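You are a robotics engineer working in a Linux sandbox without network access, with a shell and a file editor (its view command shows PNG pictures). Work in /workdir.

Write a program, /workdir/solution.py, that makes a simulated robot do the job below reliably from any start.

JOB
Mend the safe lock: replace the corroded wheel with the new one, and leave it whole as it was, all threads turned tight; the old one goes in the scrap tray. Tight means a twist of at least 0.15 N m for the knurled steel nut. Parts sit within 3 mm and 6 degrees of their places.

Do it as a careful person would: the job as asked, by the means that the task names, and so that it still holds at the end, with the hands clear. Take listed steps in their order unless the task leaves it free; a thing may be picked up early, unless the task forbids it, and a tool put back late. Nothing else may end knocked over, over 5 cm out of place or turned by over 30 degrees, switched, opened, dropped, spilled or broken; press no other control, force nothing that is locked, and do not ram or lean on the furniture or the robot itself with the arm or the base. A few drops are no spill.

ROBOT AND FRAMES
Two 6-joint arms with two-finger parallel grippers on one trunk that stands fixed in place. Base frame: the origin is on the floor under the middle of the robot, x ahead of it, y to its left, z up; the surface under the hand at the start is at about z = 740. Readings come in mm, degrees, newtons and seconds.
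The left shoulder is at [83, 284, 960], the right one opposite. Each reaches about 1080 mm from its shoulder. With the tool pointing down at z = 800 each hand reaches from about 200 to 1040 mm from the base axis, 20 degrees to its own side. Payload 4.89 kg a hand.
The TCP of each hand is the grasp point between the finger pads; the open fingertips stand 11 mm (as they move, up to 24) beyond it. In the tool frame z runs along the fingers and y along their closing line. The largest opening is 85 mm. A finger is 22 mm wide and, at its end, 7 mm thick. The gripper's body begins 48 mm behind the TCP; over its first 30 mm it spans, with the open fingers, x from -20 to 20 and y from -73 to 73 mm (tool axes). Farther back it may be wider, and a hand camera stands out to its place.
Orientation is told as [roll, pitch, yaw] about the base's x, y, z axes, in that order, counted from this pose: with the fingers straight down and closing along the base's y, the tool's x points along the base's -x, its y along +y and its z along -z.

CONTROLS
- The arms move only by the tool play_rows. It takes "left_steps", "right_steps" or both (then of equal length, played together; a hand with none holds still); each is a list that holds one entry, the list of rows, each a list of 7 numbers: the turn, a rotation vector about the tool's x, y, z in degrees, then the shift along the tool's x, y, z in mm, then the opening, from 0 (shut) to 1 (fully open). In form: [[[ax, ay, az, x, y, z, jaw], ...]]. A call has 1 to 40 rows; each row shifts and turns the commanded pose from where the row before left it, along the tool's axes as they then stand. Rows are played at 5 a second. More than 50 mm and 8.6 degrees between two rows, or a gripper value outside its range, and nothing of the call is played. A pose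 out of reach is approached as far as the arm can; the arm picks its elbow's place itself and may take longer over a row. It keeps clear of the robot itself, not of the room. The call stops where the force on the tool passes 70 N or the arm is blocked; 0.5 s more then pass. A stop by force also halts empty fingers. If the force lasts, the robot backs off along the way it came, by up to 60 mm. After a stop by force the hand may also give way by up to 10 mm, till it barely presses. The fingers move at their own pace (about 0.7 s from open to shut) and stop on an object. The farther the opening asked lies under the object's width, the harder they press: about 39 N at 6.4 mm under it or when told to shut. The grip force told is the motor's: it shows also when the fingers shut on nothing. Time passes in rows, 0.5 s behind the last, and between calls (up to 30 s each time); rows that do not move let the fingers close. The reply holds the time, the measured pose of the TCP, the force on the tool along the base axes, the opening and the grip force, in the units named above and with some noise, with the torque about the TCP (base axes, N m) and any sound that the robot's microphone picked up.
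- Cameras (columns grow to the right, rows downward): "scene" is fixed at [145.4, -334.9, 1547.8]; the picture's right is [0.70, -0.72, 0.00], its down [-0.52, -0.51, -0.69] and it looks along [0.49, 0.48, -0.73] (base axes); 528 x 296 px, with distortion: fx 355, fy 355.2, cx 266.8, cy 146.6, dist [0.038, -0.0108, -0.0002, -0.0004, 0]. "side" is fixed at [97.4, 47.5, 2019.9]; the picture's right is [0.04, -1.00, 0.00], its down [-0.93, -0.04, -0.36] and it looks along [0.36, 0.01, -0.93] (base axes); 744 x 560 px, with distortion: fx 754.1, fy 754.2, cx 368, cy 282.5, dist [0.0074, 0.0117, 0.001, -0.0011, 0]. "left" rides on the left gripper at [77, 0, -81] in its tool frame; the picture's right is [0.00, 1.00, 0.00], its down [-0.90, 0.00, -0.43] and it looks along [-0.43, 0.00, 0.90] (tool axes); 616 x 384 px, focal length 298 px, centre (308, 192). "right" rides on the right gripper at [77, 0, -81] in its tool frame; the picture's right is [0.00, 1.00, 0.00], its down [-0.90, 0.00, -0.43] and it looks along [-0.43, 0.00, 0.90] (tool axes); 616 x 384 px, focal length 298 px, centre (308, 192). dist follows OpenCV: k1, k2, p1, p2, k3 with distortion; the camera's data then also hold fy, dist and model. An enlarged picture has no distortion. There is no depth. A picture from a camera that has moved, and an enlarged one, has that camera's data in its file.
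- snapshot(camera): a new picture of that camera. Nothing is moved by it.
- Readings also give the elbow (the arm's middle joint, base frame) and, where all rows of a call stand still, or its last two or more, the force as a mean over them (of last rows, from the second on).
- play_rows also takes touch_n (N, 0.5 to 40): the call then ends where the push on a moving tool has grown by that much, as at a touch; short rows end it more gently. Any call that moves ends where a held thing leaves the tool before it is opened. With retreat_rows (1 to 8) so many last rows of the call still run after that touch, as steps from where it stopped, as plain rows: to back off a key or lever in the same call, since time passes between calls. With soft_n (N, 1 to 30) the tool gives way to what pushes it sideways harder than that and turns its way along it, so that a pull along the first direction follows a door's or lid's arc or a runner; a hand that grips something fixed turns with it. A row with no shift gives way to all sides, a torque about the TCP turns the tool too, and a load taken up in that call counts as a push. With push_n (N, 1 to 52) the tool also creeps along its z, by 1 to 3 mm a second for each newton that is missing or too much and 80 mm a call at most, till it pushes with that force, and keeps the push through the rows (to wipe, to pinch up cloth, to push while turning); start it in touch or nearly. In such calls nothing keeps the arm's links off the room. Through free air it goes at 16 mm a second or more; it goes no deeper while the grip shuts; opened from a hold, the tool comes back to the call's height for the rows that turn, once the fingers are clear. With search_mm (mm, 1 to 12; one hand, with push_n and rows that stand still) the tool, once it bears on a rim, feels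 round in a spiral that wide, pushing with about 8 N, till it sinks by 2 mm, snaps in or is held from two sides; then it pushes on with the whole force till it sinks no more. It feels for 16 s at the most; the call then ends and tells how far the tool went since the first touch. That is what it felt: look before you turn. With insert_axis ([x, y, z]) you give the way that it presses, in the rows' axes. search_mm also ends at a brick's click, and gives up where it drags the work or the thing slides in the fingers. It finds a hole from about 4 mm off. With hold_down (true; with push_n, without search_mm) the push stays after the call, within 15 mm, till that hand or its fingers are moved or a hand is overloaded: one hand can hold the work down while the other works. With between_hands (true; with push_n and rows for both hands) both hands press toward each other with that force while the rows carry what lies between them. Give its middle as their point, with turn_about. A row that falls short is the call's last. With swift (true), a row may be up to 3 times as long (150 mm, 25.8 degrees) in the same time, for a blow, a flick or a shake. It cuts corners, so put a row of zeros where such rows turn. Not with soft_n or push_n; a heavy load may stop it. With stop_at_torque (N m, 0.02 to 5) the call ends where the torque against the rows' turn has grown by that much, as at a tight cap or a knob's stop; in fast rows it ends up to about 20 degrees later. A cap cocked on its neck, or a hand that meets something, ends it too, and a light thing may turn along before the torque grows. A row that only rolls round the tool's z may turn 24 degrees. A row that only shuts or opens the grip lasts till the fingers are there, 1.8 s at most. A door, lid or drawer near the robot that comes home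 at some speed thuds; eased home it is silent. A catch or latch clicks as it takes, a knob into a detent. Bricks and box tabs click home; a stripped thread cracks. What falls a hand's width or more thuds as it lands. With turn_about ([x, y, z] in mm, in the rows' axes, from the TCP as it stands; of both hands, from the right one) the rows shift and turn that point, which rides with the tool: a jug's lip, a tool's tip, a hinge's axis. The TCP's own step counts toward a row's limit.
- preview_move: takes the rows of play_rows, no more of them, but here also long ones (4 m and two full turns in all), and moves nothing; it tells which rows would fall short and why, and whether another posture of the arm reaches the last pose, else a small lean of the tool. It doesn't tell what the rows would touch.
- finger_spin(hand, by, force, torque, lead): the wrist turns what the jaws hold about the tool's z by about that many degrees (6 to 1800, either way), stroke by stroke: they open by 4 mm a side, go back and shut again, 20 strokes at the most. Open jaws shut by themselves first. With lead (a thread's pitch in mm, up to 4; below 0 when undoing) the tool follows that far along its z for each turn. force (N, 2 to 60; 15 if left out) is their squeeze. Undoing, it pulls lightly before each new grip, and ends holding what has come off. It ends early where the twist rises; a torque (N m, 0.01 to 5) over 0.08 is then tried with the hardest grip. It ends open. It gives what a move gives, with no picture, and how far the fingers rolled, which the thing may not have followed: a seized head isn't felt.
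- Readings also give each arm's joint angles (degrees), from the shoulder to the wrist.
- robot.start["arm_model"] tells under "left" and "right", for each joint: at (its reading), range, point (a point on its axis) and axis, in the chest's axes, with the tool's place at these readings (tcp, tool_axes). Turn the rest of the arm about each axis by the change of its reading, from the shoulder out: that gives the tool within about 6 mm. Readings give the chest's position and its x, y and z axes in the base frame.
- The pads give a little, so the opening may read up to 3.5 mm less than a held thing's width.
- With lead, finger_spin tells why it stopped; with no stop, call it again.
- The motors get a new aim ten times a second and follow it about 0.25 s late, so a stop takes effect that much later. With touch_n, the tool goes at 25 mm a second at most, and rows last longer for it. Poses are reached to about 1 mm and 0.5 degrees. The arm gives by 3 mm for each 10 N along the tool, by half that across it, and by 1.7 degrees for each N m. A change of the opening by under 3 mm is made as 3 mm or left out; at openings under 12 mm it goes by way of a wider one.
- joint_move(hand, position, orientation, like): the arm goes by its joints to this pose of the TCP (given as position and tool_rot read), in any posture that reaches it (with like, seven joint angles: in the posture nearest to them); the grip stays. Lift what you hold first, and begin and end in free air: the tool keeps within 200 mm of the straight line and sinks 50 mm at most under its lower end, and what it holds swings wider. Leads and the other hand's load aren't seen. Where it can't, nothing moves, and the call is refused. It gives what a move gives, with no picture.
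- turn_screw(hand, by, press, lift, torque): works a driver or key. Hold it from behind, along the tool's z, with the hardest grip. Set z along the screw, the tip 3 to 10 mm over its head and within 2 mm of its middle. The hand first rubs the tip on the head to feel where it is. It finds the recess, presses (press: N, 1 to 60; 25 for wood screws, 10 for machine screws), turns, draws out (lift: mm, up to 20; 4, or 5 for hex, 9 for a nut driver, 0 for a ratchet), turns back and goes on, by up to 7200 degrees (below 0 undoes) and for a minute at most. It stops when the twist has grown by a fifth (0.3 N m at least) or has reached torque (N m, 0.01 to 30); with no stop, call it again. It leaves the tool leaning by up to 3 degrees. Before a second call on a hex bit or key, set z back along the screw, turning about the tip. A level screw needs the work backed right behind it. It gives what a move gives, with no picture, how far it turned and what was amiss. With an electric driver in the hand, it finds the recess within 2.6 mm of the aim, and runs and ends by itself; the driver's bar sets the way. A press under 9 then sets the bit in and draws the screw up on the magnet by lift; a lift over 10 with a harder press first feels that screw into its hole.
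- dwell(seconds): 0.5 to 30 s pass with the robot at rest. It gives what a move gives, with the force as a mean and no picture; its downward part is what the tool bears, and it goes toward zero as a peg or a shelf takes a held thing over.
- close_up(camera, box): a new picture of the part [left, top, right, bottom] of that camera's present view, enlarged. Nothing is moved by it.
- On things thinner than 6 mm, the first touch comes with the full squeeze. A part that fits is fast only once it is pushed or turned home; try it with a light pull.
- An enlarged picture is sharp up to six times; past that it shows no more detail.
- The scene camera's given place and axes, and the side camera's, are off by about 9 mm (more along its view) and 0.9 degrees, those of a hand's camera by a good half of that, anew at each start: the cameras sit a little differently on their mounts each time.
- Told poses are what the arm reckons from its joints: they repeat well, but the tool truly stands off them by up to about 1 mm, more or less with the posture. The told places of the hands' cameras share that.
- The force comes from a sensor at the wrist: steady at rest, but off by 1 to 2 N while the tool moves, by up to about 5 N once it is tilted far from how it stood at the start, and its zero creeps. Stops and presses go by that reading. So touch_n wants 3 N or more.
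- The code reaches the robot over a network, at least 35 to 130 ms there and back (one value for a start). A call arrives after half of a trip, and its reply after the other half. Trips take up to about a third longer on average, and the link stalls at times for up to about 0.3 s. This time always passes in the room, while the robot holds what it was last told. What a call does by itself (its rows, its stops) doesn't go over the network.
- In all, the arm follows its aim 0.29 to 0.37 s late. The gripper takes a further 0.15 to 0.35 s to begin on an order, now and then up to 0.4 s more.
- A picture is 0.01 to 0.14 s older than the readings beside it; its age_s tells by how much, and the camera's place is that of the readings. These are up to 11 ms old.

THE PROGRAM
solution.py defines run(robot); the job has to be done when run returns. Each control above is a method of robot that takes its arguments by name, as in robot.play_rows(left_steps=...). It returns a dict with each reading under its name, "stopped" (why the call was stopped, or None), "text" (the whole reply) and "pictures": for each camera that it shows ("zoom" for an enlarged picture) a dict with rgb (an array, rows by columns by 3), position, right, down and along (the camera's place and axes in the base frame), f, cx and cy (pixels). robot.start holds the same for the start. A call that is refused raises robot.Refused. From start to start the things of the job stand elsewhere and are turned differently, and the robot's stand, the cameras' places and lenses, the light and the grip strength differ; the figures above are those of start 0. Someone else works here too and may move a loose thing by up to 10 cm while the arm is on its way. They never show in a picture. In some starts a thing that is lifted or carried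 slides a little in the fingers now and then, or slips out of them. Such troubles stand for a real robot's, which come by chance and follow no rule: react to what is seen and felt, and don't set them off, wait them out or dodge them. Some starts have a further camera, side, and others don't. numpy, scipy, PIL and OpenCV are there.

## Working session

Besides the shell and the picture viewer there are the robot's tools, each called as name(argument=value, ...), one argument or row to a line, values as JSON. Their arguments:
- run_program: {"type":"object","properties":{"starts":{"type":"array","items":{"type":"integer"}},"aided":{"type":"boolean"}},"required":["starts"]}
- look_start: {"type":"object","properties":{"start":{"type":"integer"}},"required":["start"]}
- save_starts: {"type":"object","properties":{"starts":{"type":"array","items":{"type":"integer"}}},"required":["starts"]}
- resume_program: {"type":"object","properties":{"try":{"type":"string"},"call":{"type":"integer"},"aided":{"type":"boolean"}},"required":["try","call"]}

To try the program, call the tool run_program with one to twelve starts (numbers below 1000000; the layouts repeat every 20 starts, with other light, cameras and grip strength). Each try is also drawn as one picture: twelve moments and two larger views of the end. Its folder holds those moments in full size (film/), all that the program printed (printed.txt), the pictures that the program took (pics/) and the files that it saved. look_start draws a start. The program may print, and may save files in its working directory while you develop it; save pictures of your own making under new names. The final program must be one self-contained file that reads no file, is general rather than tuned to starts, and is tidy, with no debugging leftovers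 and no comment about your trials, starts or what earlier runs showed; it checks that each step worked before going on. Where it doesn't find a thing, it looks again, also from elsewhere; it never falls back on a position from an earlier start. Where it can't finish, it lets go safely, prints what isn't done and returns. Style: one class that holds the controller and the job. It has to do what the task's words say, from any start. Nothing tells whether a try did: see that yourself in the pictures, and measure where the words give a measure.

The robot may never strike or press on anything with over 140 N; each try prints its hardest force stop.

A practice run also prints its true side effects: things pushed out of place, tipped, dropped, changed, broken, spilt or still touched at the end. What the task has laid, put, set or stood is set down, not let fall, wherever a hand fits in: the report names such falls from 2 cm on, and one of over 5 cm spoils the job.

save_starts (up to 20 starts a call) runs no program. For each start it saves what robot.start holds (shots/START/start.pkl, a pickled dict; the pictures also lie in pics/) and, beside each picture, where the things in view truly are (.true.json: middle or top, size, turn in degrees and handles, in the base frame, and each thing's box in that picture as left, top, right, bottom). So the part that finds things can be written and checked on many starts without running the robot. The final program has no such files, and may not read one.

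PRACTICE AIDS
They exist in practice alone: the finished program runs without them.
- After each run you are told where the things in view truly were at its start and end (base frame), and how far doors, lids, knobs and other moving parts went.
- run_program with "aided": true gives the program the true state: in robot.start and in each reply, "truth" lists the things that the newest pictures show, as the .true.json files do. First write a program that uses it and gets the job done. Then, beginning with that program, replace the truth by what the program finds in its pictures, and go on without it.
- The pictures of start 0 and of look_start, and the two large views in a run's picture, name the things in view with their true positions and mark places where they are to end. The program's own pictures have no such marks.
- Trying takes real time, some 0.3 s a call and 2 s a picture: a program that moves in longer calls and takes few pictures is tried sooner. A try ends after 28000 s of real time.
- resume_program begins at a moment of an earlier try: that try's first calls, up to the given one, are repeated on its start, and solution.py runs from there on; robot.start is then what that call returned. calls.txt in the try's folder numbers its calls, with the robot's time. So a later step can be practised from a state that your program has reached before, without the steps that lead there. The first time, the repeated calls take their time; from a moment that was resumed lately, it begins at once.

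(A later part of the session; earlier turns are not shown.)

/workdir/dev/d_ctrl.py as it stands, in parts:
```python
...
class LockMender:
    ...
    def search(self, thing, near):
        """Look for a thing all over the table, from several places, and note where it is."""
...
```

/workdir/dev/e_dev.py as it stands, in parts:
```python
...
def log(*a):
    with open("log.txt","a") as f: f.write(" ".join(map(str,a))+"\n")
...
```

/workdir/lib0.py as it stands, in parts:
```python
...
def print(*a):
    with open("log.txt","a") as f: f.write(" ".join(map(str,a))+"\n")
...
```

```bash
cd /workdir && grep -n "PUT_IN\|SETBACK\|END\|CAL" runs/011_start8/log.txt; awk '/PUT_IN cover/{f=1} f' runs/011_start8/log.txt | cut -c1-190 | sed 's/^ *//' | head -130
```

```text
19:CAL right [-3.28 -0.09  2.35  0.09  0.2  -0.22] table 739.60 [734.2 -29.3 0.0|r0.0 p0.0 y0.1]
35:CAL left [  3.12  -4.01 -13.1    0.3    0.52  -0.26] table 739.50 [734.1 -30.2 0.0|r0.0 p0.0 y-0.0]
328:PUT_IN new wheel
356:PUT_IN drive cam
384:PUT_IN drop arm
412:PUT_IN cover
440:PUT_IN nut
517:!!! SETBACK put_in the nut does not sit right
524:PUT_IN nut
658:PUT_IN nut
733:END real 2124 cpu 41
PUT_IN cover
PICK_UPRIGHT cover [734.1 -29.1 11.8|r-0.0 p0.0 y0.1]
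PICK cover
APPROACH cover
c313 right=12 t553 [539.9 -126.9 105.3|r-0.2 p-0.3 y-0.2] F 0.2 -0.1 -0.9 Tz 0.02 w 32.9 0.0
rec #97 cover 0.79 [540.6 -126.7 0.8|r0.1 p-0.2 y0.1] n=9 0.3s
c315 right=1 t554 [540.1 -126.7 93.5|r0.2 p-0.1 y0.2] F -0.4 -0.2 -0.4 Tz 0.03 w 32.9 0.0
c316 right=7 touch_n=4 t557 [540.4 -126.7 76.9|r0.1 p-0.1 y0.2] F 0.0 -0.3 -0.5 Tz 0.03 w 32.9 0.0
approach -> 24
c317 right=1 t558 [540.4 -126.7 77.0|r0.1 p-0.1 y0.2] F -0.5 -0.2 -0.2 Tz 0.07 w 24.0 41.5
c318 right=3 touch_n=9 t560 [540.4 -126.8 88.7|r0.1 p-0.1 y0.2] F 0.3 -0.3 -2.6 Tz 0.01 w 24.0 41.9
rec #98 cover 0.80 [540.2 -126.9 12.3|r0.1 p-0.2 y0.1] n=10 0.1s
held [-0.3 -0.2 -76.4|r-0.0 p-0.1 y-0.1]
FEED cover 1.8
c320 right=13 t563 [734.6 -28.6 156.0|r0.0 p0.1 y0.2] F -0.1 -0.2 -2.4 Tz 0.02 w 24.0 41.7
rec #99 lock 0.67 [734.3 -29.3 -0.4|r0.1 p0.0 y-0.1] n=1 0.3s
rec #100 cover 0.77 [734.2 -28.8 79.8|r-0.1 p0.1 y0.1] n=10 0.1s
held [-0.3 -0.2 -76.2|r-0.1 p-0.0 y-0.1]
c323 right=1 t565 [734.6 -28.5 149.2|r0.0 p0.1 y0.2] F 0.7 -0.6 -2.0 Tz 0.02 w 24.0 41.8
c324 right=22 touch_n=5 t570 [734.1 -28.8 89.1|r-0.0 p0.1 y0.1] F 0.5 -0.5 -2.2 Tz 0.03 w 24.0 41.7 stopped in row 22 (right hand): TOUCH as was asked; the commanded pose now 
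c325 right=1 t571 [734.7 -29.7 89.2|r0.0 p0.1 y0.2] F 0.6 -0.3 -0.7 Tz 0.03 w 31.9 0.1
c326 right=4 t573 [734.5 -29.7 113.2|r0.0 p0.1 y0.2] F -0.3 -0.5 -1.1 Tz 0.0 w 31.9 0.1
SITS_RIGHT cover
LOCATE lock
c327 right=5 t575 [743.7 -28.4 143.5|r0.0 p0.1 y-0.3] F 0.0 -0.3 -1.0 Tz -0.01 w 85.2 0.1
rec #101 lock 0.72 [734.2 -29.0 0.5|r0.1 p0.0 y0.1] n=1 0.1s
rec #102 cover 0.85 [734.3 -29.0 12.6|r0.1 p-0.1 y0.1] n=9 0.3s
sits_right -> True
PUT_IN nut
PICK_UPRIGHT nut [761.2 12.9 62.5|r0.1 p0.0 y0.1]
PICK nut
APPROACH nut
c330 right=10 t579 [624.1 42.2 55.0|r-0.1 p0.1 y0.2] F 0.1 -0.4 -0.1 Tz 0.03 w 30.7 0.0
rec #103 nut 0.74 [623.5 41.6 1.5|r2.4 p-1.7 y0.2] n=9 0.1s
c332 right=1 t580 [622.6 39.6 45.1|r2.4 p-1.6 y0.1] F 0.2 -0.2 -0.6 Tz 0.02 w 30.7 0.0
c333 right=7 touch_n=4 t582 [623.0 40.9 28.0|r2.4 p-1.6 y0.1] F 0.1 0.2 -0.1 Tz 0.03 w 30.7 0.0
approach -> 22
c334 right=1 t584 [623.0 40.9 27.9|r2.4 p-1.6 y0.1] F 0.2 0.4 -0.1 Tz 0.03 w 21.6 42.1
c335 right=4 touch_n=9 t586 [622.9 40.9 39.9|r2.4 p-1.6 y0.1] F 0.3 -0.1 -0.9 Tz 0.01 w 21.6 42.0
rec #104 nut 0.80 [624.4 42.0 12.0|r2.1 p-1.5 y0.0] n=10 0.1s
held [0.7 -0.0 -28.0|r-0.3 p0.1 y0.2]
START_THREAD nut
FEED nut 7.7 182.8
c337 right=29 t592 [761.8 13.1 108.9|r0.5 p0.2 y-177.0] F -0.1 0.2 -0.3 Tz 0.02 w 21.6 42.2
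rec #105 lock 0.65 [734.5 -28.8 0.9|r0.0 p0.3 y0.1] n=1 0.1s
rec #106 nut 0.78 [761.0 12.9 80.6|r0.0 p0.6 y-176.6] n=10 0.1s
held [0.9 -0.1 -28.3|r-0.5 p0.4 y0.2]
c340 right=1 t594 [763.0 13.6 103.0|r0.6 p-0.3 y-177.0] F 0.3 0.3 -0.6 Tz 0.03 w 21.6 41.9
c341 right=10 touch_n=5 t595 [762.9 13.5 99.2|r0.6 p-0.3 y-177.0] F 0.3 -0.7 0.3 Tz 0.03 w 21.6 41.9 stopped in row 7 (right hand): TOUCH as was asked; the commanded pose now l
c342 right=8 push_n=7 t598 [763.1 13.6 99.2|r0.6 p-0.2 y-177.0] F -1.2 -1.3 7.2 Tz 0.04 w 21.6 42.0
c343 right=8 push_n=7 search_mm=2 t615 [761.2 12.7 96.4|r0.0 p0.1 y-177.6] F 1.2 -5.5 6.7 Tz 0.05 w 21.1 41.1
c344 right=40 push_n=5 t624 [760.8 13.4 95.2|r0.7 p-0.1 y-137.2] F 1.0 -4.4 4.2 Tz 0.04 w 21.1 41.3
IS_FAST
c345 right=2 t625 [760.8 13.4 95.2|r0.7 p0.0 y-137.3] F 1.3 -4.8 2.9 Tz 0.04 w 21.1 41.6
c346 right=2 t626 [760.8 13.4 95.2|r0.7 p0.0 y-137.3] F 1.2 -4.8 2.6 Tz 0.04 w 21.1 41.7
c347 right=2 t627 [760.8 13.4 95.2|r0.7 p0.0 y-137.3] F 1.8 -4.5 0.8 Tz 0.03 w 21.1 41.7
c348 right=2 t628 [760.8 13.4 95.2|r0.6 p0.0 y-137.3] F 2.2 -4.2 -0.9 Tz 0.04 w 21.1 41.6
c349 right=2 t629 [760.8 13.4 95.2|r0.6 p0.0 y-137.3] F 2.8 -4.0 -2.8 Tz 0.04 w 21.1 42.2
c350 right=2 t630 [760.6 13.6 95.2|r0.6 p-0.1 y-137.3] F 2.5 -3.4 -4.8 Tz 0.04 w 21.1 42.2
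c351 right=1 t631 [760.6 13.6 95.2|r0.6 p0.0 y-137.3] F 1.1 -5.1 4.5 Tz 0.03 w 21.1 42.1
is_fast -> True
TIGHTEN nut
c352 right=1 t633 [760.5 13.6 95.2|r0.7 p-0.1 y-137.3] F 0.0 -0.6 -0.1 Tz 0.01 w 30.5 0.0
c353 right=1 t634 [760.6 13.6 95.2|r0.7 p-0.1 y-137.3] F -0.1 -0.5 -0.1 Tz 0.02 w 30.5 0.0
c354 right=1 t635 [760.2 14.5 91.2|r0.2 p0.1 y-137.3] F -0.3 -0.4 -0.3 Tz 0.03 w 30.5 0.0
c355 right=15 t638 [759.9 14.7 90.9|r-0.2 p0.4 y-173.8] F 0.3 -0.3 0.2 Tz 0.03 w 30.5 0.1
c356 right=1 t640 [760.1 13.2 91.0|r0.1 p0.5 y-173.8] F 1.2 -3.9 -0.1 Tz 0.04 w 21.6 41.5
c357 right=22 stop_at_torque=0.1 t645 [760.2 13.1 90.0|r0.2 p0.1 y-140.1] F 1.2 -3.4 -0.5 Tz 0.04 w 21.6 41.7
c358 right=1 t646 [759.9 14.4 91.0|r0.2 p0.1 y-140.1] F 0.1 -0.4 -0.5 Tz 0.03 w 30.0 0.0
c359 right=1 t647 [760.1 13.5 91.8|r0.2 p0.1 y-140.1] F 0.0 -0.7 -0.3 Tz 0.02 w 30.0 0.1
c360 right=15 t651 [759.7 13.4 92.2|r-0.2 p0.4 y-173.9] F 0.1 -0.8 -0.9 Tz 0.03 w 30.0 0.0
c361 right=1 t652 [759.7 13.2 92.2|r-0.1 p0.4 y-173.9] F 0.1 -1.2 -0.4 Tz 0.03 w 21.6 41.8
c362 right=22 stop_at_torque=0.1 t658 [760.1 13.2 91.3|r0.2 p0.1 y-139.8] F 0.0 -0.4 -2.3 Tz 0.02 w 21.6 42.0
c363 right=1 t661 [760.2 13.2 92.2|r0.2 p0.1 y-139.8] F -0.1 -0.4 -0.7 Tz 0.03 w 30.5 0.0
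c364 right=1 t662 [760.2 13.2 92.2|r0.2 p0.1 y-139.8] F 0.1 -0.4 -0.6 Tz 0.03 w 30.5 0.0
c365 right=15 t665 [760.0 13.1 91.3|r0.2 p0.5 y-174.5] F -0.2 -0.4 -0.3 Tz 0.01 w 30.5 0.0
c366 right=1 t667 [759.9 13.2 91.3|r0.2 p0.5 y-174.5] F -0.2 0.0 -0.3 Tz 0.0 w 22.1 41.8
c367 right=22 stop_at_torque=0.1 t674 [760.1 13.1 90.3|r0.3 p0.0 y-140.3] F -0.3 -0.4 -2.7 Tz 0.03 w 22.1 41.4
c368 right=1 t676 [759.7 12.7 91.8|r0.3 p0.0 y-140.3] F -0.2 -0.4 -0.2 Tz 0.02 w 30.5 0.1
c369 right=1 t677 [760.5 13.1 90.6|r0.3 p0.0 y-140.3] F -0.1 -0.3 -0.5 Tz 0.01 w 30.5 0.0
c370 right=15 t680 [760.0 12.9 90.4|r0.2 p0.5 y-174.2] F 0.2 -0.7 -0.1 Tz 0.02 w 30.5 0.1
c371 right=1 t682 [760.0 13.1 90.6|r0.2 p0.5 y-174.2] F 0.0 0.5 0.1 Tz 0.03 w 22.1 41.5
c372 right=22 stop_at_torque=0.1 t687 [759.9 12.9 89.4|r0.2 p0.1 y-140.3] F -0.4 0.0 -0.7 Tz 0.05 w 22.1 41.5
c373 right=1 t688 [759.9 13.1 90.8|r0.2 p0.1 y-140.3] F -0.5 -0.5 0.0 Tz 0.04 w 30.5 0.2
c374 right=1 t689 [760.1 13.0 89.4|r0.2 p0.1 y-140.3] F 0.0 -0.3 -0.5 Tz 0.02 w 30.5 0.0
c375 right=15 t693 [760.3 12.7 89.6|r-0.2 p0.3 y-174.2] F -0.1 -0.7 -0.1 Tz 0.01 w 30.5 0.1
c376 right=1 t694 [760.3 12.9 89.5|r-0.2 p0.3 y-174.1] F -0.6 0.3 0.1 Tz 0.03 w 21.6 41.9
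c377 right=22 stop_at_torque=0.1 t700 [760.3 13.2 88.7|r0.2 p0.3 y-140.2] F 0.9 0.3 -0.1 Tz 0.04 w 21.6 41.7
c378 right=1 t701 [760.0 13.0 89.8|r0.2 p0.3 y-140.2] F 0.3 -0.7 0.1 Tz 0.02 w 30.5 0.1
c379 right=1 t702 [760.0 13.0 89.7|r0.2 p0.3 y-140.2] F 0.1 -1.0 0.0 Tz 0.02 w 30.5 0.0
c380 right=15 t706 [760.1 12.6 88.7|r-0.2 p0.3 y-174.2] F 0.2 -0.4 -0.4 Tz 0.01 w 30.5 0.1
c381 right=1 t708 [760.1 12.9 88.8|r-0.2 p0.3 y-174.2] F -0.2 1.6 0.1 Tz 0.04 w 21.6 42.3
c382 right=22 stop_at_torque=0.1 t711 [760.0 13.1 88.2|r0.2 p-0.3 y-30.3] F -1.8 -0.4 -0.4 Tz -0.08 w 21.1 42.4 stopped in row 17 (right hand): the torque grew by the amount asked; t
c383 right=1 t713 [760.0 13.1 88.2|r0.2 p-0.3 y-28.3] F 0.1 -0.4 -0.1 Tz -0.01 w 30.5 0.2
c384 right=1 t714 [760.0 13.0 89.2|r0.2 p-0.3 y-28.3] F 0.2 -0.1 -0.4 Tz 0.01 w 30.5 0.1
c385 right=5 t715 [760.4 12.9 89.5|r-0.2 p0.0 y83.0] F -0.6 -0.4 -0.4 Tz 0.02 w 30.5 0.1
c386 by=180 force=30 torque=0.25 lead=1.0 t728 [760.4 12.9 89.5|r-0.1 p0.0 y69.8] F -0.1 -0.6 -0.3 Tz 0.0 w 33.1 0.1 fingers rolled: 8.0 strokes: 2 stopped: the twist at the wrist ro
c387 right=1 t730 [760.4 12.9 89.5|r-0.1 p0.0 y69.8] F -0.1 -0.7 -0.3 Tz -0.01 w 30.5 0.1
c388 right=4 t732 [760.0 12.8 114.0|r-0.1 p0.0 y69.8] F -0.3 -0.5 -0.7 Tz 0.0 w 30.5 0.1
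SITS_RIGHT nut
LOCATE lock
c389 right=13 t736 [744.4 -28.0 145.5|r-0.2 p-0.2 y-0.1] F 0.1 -0.2 0.0 Tz 0.0 w 85.2 0.0
rec #107 lock 0.68 [733.5 -29.7 0.6|r-0.1 p0.1 y0.2] n=1 0.2s
rec #108 nut 0.71 [758.9 11.8 64.9|r-0.9 p-1.2 y0.3] n=9 0.1s
sits_right -> False
!!! SETBACK put_in the nut does not sit right
RECOVER
c392 right=1 t737 [744.4 -27.9 145.5|r-0.2 p-0.2 y0.0] F 0.0 0.0 0.0 Tz 0.0 w 85.2 0.1
c393 right=3 t738 [744.2 -28.0 164.9|r-0.2 p-0.2 y0.0] F 0.1 -0.7 -0.5 Tz 0.01 w 85.2 0.0
LOCATE lock
c394 right=5 t740 [743.4 -29.0 144.5|r0.3 p0.0 y0.0] F 0.1 -0.4 -0.1 Tz 0.0 w 85.2 0.1
rec #109 lock 0.68 [733.6 -29.7 0.5|r-0.1 p-0.0 y0.3] n=1 0.1s
PUT_IN nut
PICK_UPRIGHT nut [760.3 12.6 62.5|r-0.1 p-0.0 y0.3]
PICK nut
APPROACH nut
c396 right=6 t743 [757.9 12.6 119.8|r-0.8 p-1.0 y0.5] F -0.3 -0.4 0.0 Tz 0.02 w 30.7 0.0
rec #110 nut 0.70 [759.2 12.4 64.6|r-1.1 p-2.0 y8.3] n=9 0.1s
c398 right=1 t744 [757.5 12.7 108.0|r-0.8 p-2.1 y0.0] F 0.1 -0.1 -0.4 Tz 0.03 w 30.7 0.1
c399 right=7 touch_n=4 t746 [757.6 12.4 91.6|r-0.8 p-2.1 y0.0] F -0.4 -0.4 -0.3 Tz 0.02 w 30.7 0.1
approach -> 22
UNSCREW nut 2.1
c400 right=1 t747 [757.6 12.4 91.7|r-0.8 p-2.1 y0.0] F -0.4 -0.2 -0.6 Tz 0.02 w 30.7 0.0
c401 right=1 t748 [758.8 12.9 90.8|r-0.8 p-2.1 y0.0] F 0.4 -0.3 -0.5 Tz 0.03 w 30.7 0.0
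c402 right=7 t750 [759.0 12.9 90.8|r1.8 p1.0 y-140.0] F 0.1 -0.2 -0.3 Tz 0.0 w 30.7 0.1
c403 right=1 t752 [759.1 12.7 90.9|r1.8 p1.0 y-140.0] F 0.7 -1.8 1.0 Tz -0.03 w 21.1 41.9
c404 right=15 t756 [758.7 13.4 91.6|r0.6 p2.0 y-173.9] F -0.9 -1.2 -0.5 Tz -0.01 w 21.1 42.1
c405 right=1 t757 [758.7 13.5 91.6|r1.1 p2.1 y-173.9] F -0.2 -0.4 -0.3 Tz 0.01 w 30.5 0.0
c406 right=1 t758 [758.1 12.1 92.4|r1.1 p2.1 y-173.9] F 0.3 -0.3 -0.6 Tz 0.03 w 30.5 0.0
c407 right=15 t762 [758.4 12.3 92.7|r1.9 p1.0 y-139.8] F 0.3 0.3 -0.2 Tz 0.02 w 30.5 0.1
```

```bash
cd /workdir && grep -h "CAL\|END" runs/011_*/log.txt; cat > lg.py <<'EOF'
import sys,re
# lg.py run pattern before after [nth]
d,pat,b,a=sys.argv[1],sys.argv[2],int(sys.argv[3]),int(sys.argv[4]); n=int(sys.argv[5]) if len(sys.argv)>5 else 0
L=open(f'runs/{d}/log.txt').read().split('\n')
i=[k for k,l in enumerate(L) if re.search(pat,l)][n]
for l in L[max(i-b,0):i+a+1]:
    l=re.sub(r'stopped in row (\d+) \(\w+ hand\):',r'STOP\1',l.strip()); l=re.sub(r' as was asked.*','',l)
    print(l.replace('right=','R').replace('left=','L')[:200])
EOF
python lg.py 011_start1 "SETBACK" 85 2
```

```text
CAL right [ 0.04  0.45 10.8  -0.38  0.23 -0.06] table 739.10 [635.1 19.9 0.0|r0.0 p0.0 y0.1]
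CAL left [-0.58  3.64 -1.16  0.3  -0.2   0.36] table 740.50 [635.4 20.0 0.0|r0.0 p0.0 y0.0]
END real 3172 cpu 35
CAL right [ 5.65  3.02 -4.09 -0.69 -0.46 -0.01] table 739.30 [734.3 -80.3 0.0|r0.0 p0.0 y0.1]
CAL left [-0.27  0.83 -3.85  0.01  0.81 -0.1 ] table 740.20 [735.3 -79.9 0.0|r0.0 p0.0 y0.1]
END real 3181 cpu 35
CAL right [-3.24 -2.82 -2.66 -0.58 -0.54  0.36] table 740.50 [684.8 70.1 0.0|r0.0 p0.0 y0.2]
CAL left [-1.09 -2.68  9.19 -0.57  0.5   0.1 ] table 740.10 [685.5 70.4 0.0|r0.0 p0.0 y0.0]
END real 4691 cpu 39
CAL right [ 4.64 -1.86 -1.73  0.16 -0.02 -0.23] table 740.10 [734.4 -29.9 0.0|r0.0 p0.0 y0.1]
CAL left [  0.47   1.57 -10.03   0.     0.15  -0.05] table 739.90 [734.7 -30.5 0.0|r0.0 p0.0 y-0.1]
END real 6871 cpu 69
CAL right [-1.26  6.37 -5.49 -0.05 -0.07  0.49] table 740.40 [634.9 19.7 0.0|r0.0 p0.0 y-0.0]
CAL left [ 4.44 -3.34  1.16 -0.54  0.05  0.45] table 740.00 [635.0 19.9 0.0|r0.0 p0.0 y-0.1]
END real 2674 cpu 43
CAL right [-3.28 -0.09  2.35  0.09  0.2  -0.22] table 739.60 [734.2 -29.3 0.0|r0.0 p0.0 y0.1]
CAL left [  3.12  -4.01 -13.1    0.3    0.52  -0.26] table 739.50 [734.1 -30.2 0.0|r0.0 p0.0 y-0.0]
END real 2124 cpu 41
c296 R1 t522 [734.1 -81.4 149.3|r0.3 p-0.6 y0.5] F -0.4 -0.1 -0.9 Tz -0.01 w 24.0 19.3
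c297 R22 touch_n=5 t527 [734.0 -81.1 88.3|r0.2 p-0.5 y0.5] F -0.8 -0.4 -0.8 Tz -0.01 w 24.0 19.8 STOP22 TOUCH
c298 R1 t528 [734.0 -81.1 88.5|r0.2 p-0.5 y0.5] F -0.5 -0.5 1.2 Tz -0.01 w 32.4 0.2
c299 R4 t530 [734.4 -80.9 112.8|r0.2 p-0.5 y0.5] F -0.4 -0.8 0.3 Tz -0.02 w 32.4 0.1
SITS_RIGHT cover
LOCATE lock
c300 R5 t532 [744.7 -80.7 142.7|r0.2 p0.0 y0.0] F -0.4 -0.6 0.7 Tz -0.02 w 85.2 0.0
rec #75 lock 0.68 [735.0 -80.9 0.0|r0.2 p-0.1 y0.4] n=1 0.1s
rec #76 cover 0.79 [734.9 -81.2 12.1|r0.0 p-0.1 y0.3] n=9 0.3s
sits_right -> True
PUT_IN nut
PICK_UPRIGHT nut [761.6 -39.0 62.2|r0.2 p-0.1 y0.4]
PICK nut
APPROACH nut
c303 R10 t536 [624.7 -153.1 54.5|r-0.1 p0.1 y0.0] F -0.4 -0.5 1.1 Tz -0.01 w 31.2 0.0
rec #77 nut 0.74 [623.1 -153.7 1.6|r-0.7 p0.5 y0.1] n=9 0.1s
c305 R1 t536 [623.7 -153.3 44.5|r-0.5 p0.4 y0.0] F -0.3 -1.0 1.2 Tz -0.01 w 31.2 0.0
c306 R7 touch_n=4 t538 [623.7 -153.2 27.6|r-0.4 p0.4 y0.0] F -0.5 -0.5 0.8 Tz -0.01 w 31.2 0.0
approach -> 22
c307 R1 t540 [623.7 -153.2 27.6|r-0.4 p0.4 y0.0] F -0.3 -0.5 0.9 Tz -0.01 w 22.1 19.1
c308 R3 touch_n=9 t541 [623.6 -153.3 39.6|r-0.4 p0.4 y0.0] F -0.3 -0.4 0.5 Tz -0.03 w 22.1 19.6
rec #78 nut 0.81 [623.9 -153.8 11.9|r-0.8 p-0.8 y-0.2] n=10 0.1s
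held [0.5 -0.3 -27.7|r-0.4 p-1.2 y0.1]
START_THREAD nut
FEED nut 7.7 179.3
c310 R28 t547 [761.5 -38.5 108.0|r0.6 p1.1 y179.4] F -0.4 -0.3 0.7 Tz 0.0 w 22.1 20.3
rec #79 lock 0.52 [735.2 -80.8 0.5|r0.2 p-0.2 y0.3] n=1 0.1s
rec #80 nut 0.78 [761.6 -38.7 80.4|r0.1 p0.3 y179.2] n=10 0.1s
held [0.5 -0.1 -27.6|r-0.5 p-0.8 y0.1]
c313 R1 t548 [761.5 -38.5 102.4|r0.6 p1.2 y179.4] F -0.5 -0.6 1.1 Tz 0.0 w 22.1 19.7
c314 R11 touch_n=5 t550 [761.6 -38.5 96.1|r0.6 p1.1 y179.4] F -0.7 -0.1 1.6 Tz 0.0 w 21.6 19.8 STOP6 TOUCH
c315 R40 push_n=5 t559 [761.4 -38.0 94.7|r0.5 p0.8 y-140.8] F -0.2 0.2 4.2 Tz 0.01 w 21.6 20.3
IS_FAST
c316 R2 t560 [761.4 -38.0 94.7|r0.5 p0.8 y-140.7] F 0.1 0.4 1.7 Tz -0.04 w 21.6 19.9
c317 R2 t561 [761.4 -38.0 94.7|r0.5 p0.7 y-140.6] F 0.2 0.1 -1.0 Tz -0.01 w 21.6 19.3
c318 R2 t562 [761.4 -38.0 94.7|r0.5 p0.7 y-140.6] F 0.2 -0.1 -4.1 Tz 0.01 w 21.6 19.9
c319 R1 t563 [761.4 -38.0 94.7|r0.4 p0.8 y-140.6] F -0.9 -0.7 3.1 Tz 0.01 w 21.6 19.9
is_fast -> True
TIGHTEN nut
c320 R1 t565 [761.4 -38.2 93.9|r0.4 p0.8 y-140.6] F -0.2 -0.2 1.4 Tz -0.02 w 30.0 0.0
c321 R1 t565 [761.4 -38.2 93.9|r0.4 p0.8 y-140.6] F -0.3 -0.3 1.1 Tz -0.02 w 30.0 0.1
c322 R1 t566 [761.3 -38.4 92.7|r0.4 p0.8 y-140.6] F -0.4 -0.5 1.0 Tz -0.02 w 30.0 0.0
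c323 R15 t570 [761.6 -38.2 93.0|r-0.1 p1.0 y-177.7] F -0.3 0.0 0.9 Tz -0.03 w 30.0 0.0
c324 R1 t571 [761.7 -38.6 93.1|r-0.1 p1.0 y-177.7] F -0.5 -2.0 1.2 Tz -0.01 w 22.1 20.1
c325 R22 stop_at_torque=0.1 t577 [761.5 -38.2 91.7|r0.6 p0.8 y-143.9] F 0.2 0.8 0.7 Tz -0.03 w 22.1 19.6
c326 R1 t579 [761.8 -38.3 93.0|r0.6 p0.8 y-143.8] F -0.3 0.0 0.8 Tz -0.02 w 30.0 0.1
c327 R1 t580 [761.7 -38.3 92.9|r0.6 p0.8 y-143.8] F -0.5 0.0 0.9 Tz -0.02 w 30.0 0.1
c328 R15 t583 [761.4 -38.1 93.0|r-0.1 p1.0 y-177.2] F -0.5 -0.2 1.1 Tz -0.01 w 30.0 0.1
c329 R1 t584 [761.3 -38.5 92.9|r0.0 p1.0 y-177.3] F -0.3 -1.8 0.8 Tz -0.01 w 22.1 19.4
c330 R22 stop_at_torque=0.1 t590 [761.0 -38.2 92.2|r0.4 p0.9 y-143.4] F -0.2 0.1 0.8 Tz -0.04 w 22.1 20.1
c331 R1 t593 [761.5 -38.1 92.5|r0.4 p0.9 y-143.4] F -0.5 -0.4 0.9 Tz 0.0 w 30.0 0.1
c332 R1 t594 [761.5 -38.1 92.6|r0.4 p0.9 y-143.4] F -0.5 -0.6 1.0 Tz -0.01 w 30.0 0.1
c333 R15 t597 [761.1 -37.9 92.1|r0.1 p0.9 y-177.8] F 0.1 -0.4 0.6 Tz -0.02 w 30.0 0.0
c334 R1 t599 [761.2 -38.1 92.2|r0.1 p0.9 y-177.8] F -0.2 -0.8 1.0 Tz -0.01 w 22.1 19.4
c335 R22 stop_at_torque=0.1 t604 [761.1 -38.5 91.5|r0.5 p0.7 y-143.9] F 0.1 0.5 0.8 Tz -0.04 w 21.1 20.1
c336 R1 t606 [761.4 -38.5 91.9|r0.5 p0.7 y-143.9] F -0.4 -0.2 0.9 Tz -0.02 w 30.7 0.1
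c337 R1 t607 [761.5 -38.3 90.5|r0.5 p0.7 y-143.9] F -0.3 -0.1 0.8 Tz -0.01 w 30.7 0.0
c338 R15 t611 [761.1 -37.9 90.2|r0.0 p1.0 y-177.4] F -0.4 -0.1 0.8 Tz -0.01 w 30.7 0.0
c339 R1 t612 [761.3 -38.2 90.6|r0.1 p1.0 y-177.4] F 0.1 -2.2 0.9 Tz -0.01 w 21.1 20.1
c340 R22 stop_at_torque=0.1 t617 [761.3 -38.1 90.0|r0.5 p0.6 y-143.9] F -2.8 -3.6 1.0 Tz -0.02 w 21.1 20.2
c341 R1 t618 [761.6 -37.9 90.8|r0.5 p0.6 y-143.4] F -0.2 -0.6 0.4 Tz -0.02 w 30.7 0.1
c342 R1 t619 [761.3 -38.0 89.9|r0.5 p0.6 y-143.4] F -0.3 -0.5 0.3 Tz -0.01 w 30.7 0.1
c343 R15 t623 [761.0 -38.1 89.9|r0.0 p0.9 y-177.6] F -0.3 0.0 0.6 Tz -0.01 w 30.7 0.1
c344 R1 t624 [761.0 -38.2 89.9|r0.0 p0.9 y-177.6] F 0.0 -0.3 0.7 Tz 0.01 w 21.6 20.3
c345 R22 stop_at_torque=0.1 t630 [760.9 -38.2 89.3|r0.7 p1.0 y-143.9] F -0.5 -0.7 -1.4 Tz -0.01 w 21.1 20.1
c346 R1 t632 [760.9 -38.3 90.1|r0.7 p1.0 y-143.9] F -0.6 -0.6 0.8 Tz 0.0 w 30.7 0.1
c347 R1 t633 [761.6 -37.5 89.0|r0.7 p1.0 y-143.9] F 0.0 -0.2 1.2 Tz 0.01 w 30.7 0.1
c348 R15 t637 [761.6 -38.0 88.9|r-0.1 p1.0 y-177.5] F -0.3 0.0 0.5 Tz -0.01 w 30.7 0.0
c349 R1 t638 [761.8 -38.1 88.8|r0.0 p1.0 y-177.5] F 0.3 -0.6 1.0 Tz 0.02 w 21.6 19.4
c350 R22 stop_at_torque=0.1 t642 [760.9 -38.1 88.3|r0.3 p-0.7 y-34.4] F -1.5 -1.1 1.0 Tz -0.06 w 21.1 19.2 STOP17 the torque grew by the amount asked; the co
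c351 R1 t643 [760.9 -38.1 88.3|r0.3 p-0.7 y-34.4] F -0.3 -0.4 0.8 Tz -0.01 w 30.7 0.0
c352 R1 t644 [760.8 -38.0 89.5|r0.3 p-0.7 y-34.4] F 0.2 -0.5 0.9 Tz -0.02 w 30.7 0.1
c353 R5 t645 [761.3 -38.0 88.9|r-0.6 p0.0 y79.7] F 0.3 -0.5 0.6 Tz -0.01 w 30.7 0.0
c354 by=180 force=30 torque=0.25 lead=1.0 t655 [761.0 -38.5 88.6|r0.7 p0.0 y-100.4] F 0.1 -0.3 0.8 Tz -0.01 w 32.9 0.0 fingers rolled: 180.0 strokes: 2
c355 R1 t656 [761.0 -38.5 88.7|r0.7 p0.0 y-100.4] F 0.1 -0.1 1.0 Tz 0.0 w 30.0 0.1
c356 R1 t657 [761.0 -38.5 88.7|r0.7 p0.0 y-100.4] F 0.1 -0.1 0.7 Tz -0.02 w 30.0 0.0
c357 R1 t658 [761.8 -37.5 89.7|r0.7 p0.0 y-100.4] F -0.3 -0.2 0.8 Tz -0.02 w 30.0 0.2
c358 R8 t660 [760.9 -38.1 88.8|r-0.6 p-0.1 y79.5] F -0.1 0.0 0.6 Tz -0.02 w 30.0 0.1
c359 by=180 force=30 torque=0.25 lead=1.0 t670 [761.0 -38.5 88.5|r0.6 p-0.1 y-100.5] F -0.1 -0.2 0.4 Tz 0.0 w 32.9 0.0 fingers rolled: 180.0 strokes: 2
c360 R1 t671 [761.0 -38.5 88.5|r0.6 p-0.1 y-100.5] F -0.3 -0.5 0.7 Tz -0.01 w 30.0 0.0
c361 R1 t672 [761.0 -38.5 88.5|r0.6 p-0.1 y-100.5] F -0.1 -0.5 0.7 Tz -0.01 w 30.0 0.1
c362 R1 t673 [761.8 -37.6 89.7|r0.7 p-0.1 y-100.5] F -0.4 -0.3 0.4 Tz -0.01 w 30.0 0.1
c363 R8 t675 [761.9 -38.1 89.8|r-0.6 p0.0 y79.4] F -0.5 0.0 1.0 Tz -0.02 w 30.0 0.1
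c364 by=180 force=30 torque=0.25 lead=1.0 t685 [761.5 -37.9 89.5|r0.6 p0.0 y-100.5] F -0.2 -0.2 0.6 Tz -0.02 w 32.9 0.0 fingers rolled: 180.0 strokes: 2
c365 R1 t686 [761.5 -37.9 89.5|r0.6 p0.0 y-100.5] F 0.0 0.0 0.6 Tz -0.01 w 30.0 0.0
!!! SETBACK tighten a nut does not come tight
RECOVER
c366 R1 t687 [761.5 -37.9 89.5|r0.6 p0.0 y-100.5] F -0.1 0.0 0.6 Tz -0.02 w 36.0 0.0
```

```bash
cd /workdir && for s in 0 1 2 3 4 8; do echo start $s; grep -h " w 2[0-9]\.[0-9] [0-9][0-9]\." runs/011_start$s/log.txt | sed -E 's/.* c[0-9]+ (left|right).* w (2[0-9]\.[0-9]) ([0-9.]+).*/\1 \3/' | awk '{s[$1]+=$2;n[$1]++} END{for(k in s) print k, s[k]/n[k], n[k]}'; grep -h "by=180" runs/011_start$s/log.txt | sed -E 's/.*fingers rolled/rolled/' | cut -c1-60; done; python lg.py 011_start1 "SETBACK" 0 75
```

```text
start 0
left 38.8409 301
right 38.7565 23
rolled: 41.0 strokes: 2 stopped: the twist at the wrist rose
rolled: 8.0 strokes: 2 stopped: the twist at the wrist rose 
rolled: 0.0 strokes: 2 stopped: the twist at the wrist rose 
rolled: 1.0 strokes: 2 stopped: the twist at the wrist rose 
start 1
right 19.819 305
rolled: 180.0 strokes: 2
rolled: 180.0 strokes: 2
rolled: 180.0 strokes: 2
rolled: 180.0 strokes: 2
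rolled: 180.0 strokes: 3
rolled: 180.0 strokes: 2
rolled: 180.0 strokes: 2
rolled: 180.0 strokes: 2
rolled: 180.0 strokes: 2
rolled: 180.0 strokes: 2
rolled: 180.0 strokes: 2
rolled: 180.0 strokes: 2
start 2
left 27.7816 381
rolled: 180.0 strokes: 4
rolled: 180.0 strokes: 6
rolled: 180.0 strokes: 3
rolled: 180.0 strokes: 2
rolled: 180.0 strokes: 3
rolled: 180.0 strokes: 3
rolled: 180.0 strokes: 2
rolled: 180.0 strokes: 3
rolled: 46.0 strokes: 2 stopped: the twist at the wrist rose
rolled: 180.0 strokes: 3
rolled: 180.0 strokes: 3
rolled: 43.0 strokes: 2 stopped: the twist at the wrist rose
rolled: 16.0 strokes: 2 stopped: the twist at the wrist rose
rolled: 9.0 strokes: 2 stopped: the twist at the wrist rose 
start 3
right 38.7924 645
rolled: 0.0 strokes: 2 stopped: the twist at the wrist rose 
rolled: 16.0 strokes: 2 stopped: the twist at the wrist rose
rolled: 20.0 strokes: 2 stopped: the twist at the wrist rose
rolled: 20.0 strokes: 2 stopped: the twist at the wrist rose
rolled: 0.0 strokes: 2 stopped: the twist at the wrist rose 
rolled: 18.0 strokes: 2 stopped: the twist at the wrist rose
rolled: 18.0 strokes: 2 stopped: the twist at the wrist rose
rolled: 0.0 strokes: 2 stopped: the twist at the wrist rose 
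rolled: 41.0 strokes: 2 stopped: the twist at the wrist rose
rolled: 0.0 strokes: 2 stopped: the twist at the wrist rose 
rolled: 8.0 strokes: 2 stopped: the twist at the wrist rose 
start 4
left 41.8115 235
right 41.8429 7
rolled: 9.0 strokes: 2 stopped: the twist at the wrist rose 
rolled: 0.0 strokes: 2 stopped: the twist at the wrist rose 
rolled: 26.0 strokes: 2 stopped: the twist at the wrist rose
rolled: 9.0 strokes: 2 stopped: the twist at the wrist rose 
start 8
right 41.8073 192
rolled: 8.0 strokes: 2 stopped: the twist at the wrist rose 
rolled: 0.0 strokes: 2 stopped: the twist at the wrist rose 
rolled: 11.0 strokes: 2 stopped: the twist at the wrist rose
!!! SETBACK tighten a nut does not come tight
RECOVER
c366 R1 t687 [761.5 -37.9 89.5|r0.6 p0.0 y-100.5] F -0.1 0.0 0.6 Tz -0.02 w 36.0 0.0
c367 R3 t689 [761.2 -38.1 108.7|r0.6 p0.0 y-100.5] F -0.1 -0.2 0.1 Tz -0.03 w 36.0 0.0
LOCATE lock
c368 R17 t693 [743.3 -80.5 143.8|r0.1 p-0.0 y-0.5] F 0.0 0.3 0.4 Tz -0.03 w 85.2 0.0
rec #81 lock 0.64 [735.3 -80.8 0.3|r0.2 p-0.2 y0.3] n=1 0.1s
PUT_IN nut
PICK_UPRIGHT nut [761.9 -38.8 62.5|r0.2 p-0.2 y0.3]
PICK nut
APPROACH nut
c370 R6 t696 [760.3 -38.5 117.0|r0.1 p0.1 y-0.3] F -0.1 -0.3 0.7 Tz -0.01 w 30.7 0.0
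rec #82 nut 0.66 [758.7 -38.1 66.6|r1.3 p-0.0 y-8.0] n=9 0.1s
c372 R1 t696 [758.3 -39.4 110.0|r1.2 p-0.2 y0.2] F -0.1 -0.4 1.3 Tz -0.01 w 30.7 0.1
c373 R7 touch_n=4 t698 [759.0 -38.9 92.7|r1.2 p-0.1 y0.2] F -0.6 -0.5 1.3 Tz 0.0 w 30.7 0.1
approach -> 22
c374 R1 t700 [759.0 -38.7 92.7|r1.2 p-0.2 y-0.3] F -0.4 0.5 1.0 Tz -0.03 w 21.6 19.8
c375 R4 touch_n=9 t701 [758.6 -38.3 93.3|r1.2 p-0.1 y-0.4] F -2.3 0.5 0.8 Tz -0.08 w 21.6 19.4 STOP3 TOUCH
!!! SETBACK pick the nut does not come free
RECOVER
c376 R5 touch_n=9 t702 [758.4 -38.3 94.6|r1.2 p-0.1 y-0.4] F -1.7 -0.1 0.8 Tz -0.08 w 21.6 19.7 STOP4 TOUCH
c377 R1 t703 [758.4 -38.4 94.6|r1.2 p-0.2 y-0.4] F -2.5 -0.9 7.7 Tz -0.06 w 21.6 19.9
c378 R1 t705 [758.4 -38.4 94.6|r1.2 p-0.2 y-0.4] F 0.2 -0.2 0.8 Tz -0.01 w 30.7 0.0
c379 R1 t706 [758.4 -38.4 94.7|r1.2 p-0.2 y-0.4] F 0.3 0.1 0.9 Tz -0.01 w 36.7 0.1
c380 R3 t707 [758.2 -38.5 110.9|r1.2 p-0.2 y0.1] F 0.0 -0.1 0.6 Tz -0.03 w 36.7 0.1
LOCATE lock
c381 R6 t709 [744.7 -81.0 143.8|r-0.0 p-0.1 y-0.1] F -0.3 0.1 0.5 Tz -0.02 w 84.7 0.1
rec #83 lock 0.63 [735.2 -80.5 0.2|r0.2 p-0.1 y0.5] n=1 0.1s
PUT_IN nut
PICK_UPRIGHT nut [761.7 -38.5 62.4|r0.2 p-0.1 y0.5]
PICK nut
APPROACH nut
c383 R6 t712 [758.2 -39.4 123.4|r1.3 p-0.2 y-0.0] F 0.1 -0.4 0.7 Tz -0.02 w 30.7 0.1
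rec #84 nut 0.66 [758.2 -38.1 66.7|r0.2 p1.3 y7.9] n=9 0.1s
c385 R1 t713 [759.1 -38.6 110.4|r0.3 p1.2 y-0.1] F 0.2 0.3 1.1 Tz -0.02 w 30.7 0.0
c386 R7 touch_n=4 t715 [759.2 -38.2 93.2|r-0.1 p1.5 y-0.1] F -0.1 -0.2 1.5 Tz -0.01 w 30.7 0.1
approach -> 22
c387 R1 t716 [759.3 -38.0 93.3|r-0.0 p1.5 y-0.1] F -0.3 0.7 1.7 Tz -0.03 w 21.6 20.0
c388 R3 touch_n=9 t717 [758.9 -37.8 94.6|r-0.1 p1.5 y-0.2] F -3.0 -0.4 3.1 Tz -0.08 w 21.6 19.4 STOP3 TOUCH
!!! SETBACK pick the nut does not come free
RECOVER
c389 R5 touch_n=9 t718 [758.7 -38.0 95.4|r-0.1 p1.5 y-0.2] F -1.8 -0.5 0.8 Tz -0.09 w 21.6 19.9 STOP4 TOUCH
c390 R1 t719 [758.7 -38.0 95.4|r-0.1 p1.4 y-0.1] F -2.6 -0.9 7.8 Tz -0.09 w 21.6 19.7
c391 R1 t721 [758.7 -38.0 95.4|r-0.1 p1.5 y-0.1] F -0.2 -0.3 0.8 Tz -0.02 w 30.7 0.0
c392 R1 t722 [758.7 -38.0 95.4|r-0.1 p1.5 y-0.1] F -0.3 -0.2 0.8 Tz -0.02 w 36.7 0.0
c393 R3 t723 [758.8 -37.9 111.7|r-0.1 p1.4 y-0.1] F -0.1 0.4 1.0 Tz -0.04 w 36.7 0.1
LOCATE lock
c394 R6 t725 [744.1 -80.8 143.8|r0.2 p-0.1 y-0.2] F 0.4 -0.1 0.6 Tz -0.02 w 85.2 0.1
rec #85 lock 0.64 [734.8 -80.5 0.4|r0.2 p-0.1 y0.7] n=1 0.1s
PUT_IN nut
PICK_UPRIGHT nut [761.1 -38.3 62.5|r0.2 p-0.1 y0.7]
PICK nut
APPROACH nut
c396 R6 t728 [758.2 -37.7 123.1|r-0.2 p1.1 y-0.1] F 0.0 -0.4 0.2 Tz -0.02 w 31.2 0.1
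rec #86 nut 0.66 [758.3 -38.0 66.2|r-0.1 p-0.3 y-0.1] n=9 0.1s
c398 R1 t729 [758.2 -37.7 110.2|r0.1 p-0.3 y-0.1] F -0.2 -0.5 0.6 Tz -0.01 w 31.2 0.0
c399 R7 touch_n=4 t731 [758.3 -37.9 92.2|r0.1 p-0.3 y-0.1] F -0.1 -0.3 0.7 Tz -0.01 w 31.2 0.1
approach -> 22
UNSCREW nut 3.7
c400 R1 t732 [758.3 -37.9 92.4|r0.1 p-0.3 y-0.1] F -0.2 -0.4 1.0 Tz -0.01 w 31.2 0.1
c401 R1 t733 [758.3 -37.9 92.4|r0.1 p-0.3 y-0.1] F 0.1 -0.4 0.8 Tz -0.01 w 31.2 0.0
c402 R7 t735 [758.3 -38.0 92.3|r0.4 p0.1 y-143.9] F -0.1 0.2 0.9 Tz -0.02 w 31.2 0.0
c403 R1 t736 [758.9 -38.8 92.8|r0.4 p0.2 y-143.7] F 2.2 -1.4 0.8 Tz -0.03 w 22.1 19.5
c404 R15 t740 [756.1 -38.1 93.6|r0.1 p-0.1 y-177.8] F -5.3 -1.2 1.8 Tz -0.04 w 21.1 19.9
IS_FAST
c405 R2 t741 [756.1 -38.2 93.6|r0.0 p-0.1 y-177.8] F -4.6 -0.7 0.3 Tz -0.03 w 21.1 20.4
c406 R2 t742 [756.1 -38.2 93.6|r0.0 p-0.1 y-177.8] F -4.2 -0.4 -1.2 Tz -0.05 w 21.1 19.9
c407 R2 t743 [756.2 -38.2 93.6|r0.0 p-0.1 y-177.8] F -3.7 -0.3 -3.1 Tz -0.04 w 21.1 19.7
c408 R2 t744 [756.3 -38.2 93.6|r0.0 p-0.1 y-177.8] F -2.9 0.1 -5.1 Tz -0.04 w 21.1 19.0
c409 R1 t745 [756.3 -38.2 93.6|r0.0 p-0.1 y-177.8] F -5.0 -1.0 0.5 Tz -0.04 w 21.1 20.0
is_fast -> True
c410 R1 t746 [756.3 -38.2 93.7|r0.0 p-0.1 y-177.8] F 0.2 -0.2 0.4 Tz -0.02 w 30.7 0.1
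c411 R1 t747 [759.8 -38.4 93.5|r0.3 p0.3 y-177.8] F -0.1 -0.4 0.9 Tz -0.02 w 30.7 0.0
c412 R15 t751 [759.7 -38.0 93.8|r0.4 p0.1 y-143.5] F 0.1 -0.2 0.4 Tz -0.02 w 30.7 0.1
c413 R1 t752 [760.0 -37.3 94.0|r0.3 p0.1 y-143.5] F -1.2 2.0 0.5 Tz -0.04 w 21.6 20.2
c414 R15 t756 [759.9 -38.2 94.8|r0.0 p0.1 y-177.5] F -0.5 0.2 -2.3 Tz -0.05 w 21.1 20.3
```

```bash
cd /workdir && cat > solution.py <<'EOF'
def run(robot):
    r=robot.play_rows(left_steps=[[[0]*7]*8],right_steps=[[[0]*7]*8])
    print("GRIP",r['left_grip_force'],r['right_grip_force'])
    raise SystemError("probe only")
EOF
grep -ho "grip_force: [0-9][0-9]\.[0-9]" runs/007*/calls.txt | head -3; for d in runs/007* runs/008*; do echo $d $(grep -ho " w 2[0-9]\.[0-9] [0-9][0-9]\.[0-9]" $d/*.txt | head -3); done; head -c 600 runs/011_start1/calls.txt
```

```text
runs/007_start0 w 21.2 38.8 w 21.2 38.7 w 21.2 38.7
runs/007_start1 w 21.1 19.2 w 21.1 20.0 w 21.1 19.5
runs/007_start2 w 21.6 27.9 w 21.6 27.6 w 21.6 27.4
runs/007_start4 w 21.1 42.1 w 21.1 41.1 w 21.1 42.2
runs/007_start5 w 21.6 29.6 w 21.6 29.7 w 21.6 30.2
runs/007_start7 w 21.7 38.8 w 21.7 39.0 w 21.7 38.8
runs/007_start8 w 21.1 41.2 w 21.1 41.8 w 21.1 42.4
runs/007_start9 w 21.3 28.9 w 21.3 28.8 w 21.3 28.6
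runs/008_start4 w 26.1 41.8 w 26.1 42.0 w 26.1 42.0
1 3.3 s play_rows
2 6.9 s play_rows
3 7.0 s snapshot
4 8.0 s close_up
5 14.4 s play_rows
6 14.5 s close_up
7 19.1 s play_rows
8 19.1 s close_up
9 23.3 s play_rows
10 23.4 s close_up
11 27.6 s play_rows
12 27.7 s close_up
13 32.3 s play_rows
14 32.4 s close_up
15 39.6 s play_rows
16 42.6 s play_rows
17 46.6 s play_rows
18 51.7 s play_rows
19 51.7 s close_up
20 56.3 s play_rows
21 56.4 s close_up
22 60.5 s play_rows
23 60.6 s close_up
24 64.8 s play_rows
25 64.8 s close_up
26 69.4 s play_rows
27 69.5 s close_up
28 77.4 s play_rows
29 80.8 s play_rows
30 84.8 s play_rows
31 84.9 s snapshot
32 89.
```

```bash
cd /workdir && sed -i '$d' solution.py && cat solution.py
```

```text
def run(robot):
    r=robot.play_rows(left_steps=[[[0]*7]*8],right_steps=[[[0]*7]*8])
    print("GRIP",r['left_grip_force'],r['right_grip_force'])
```

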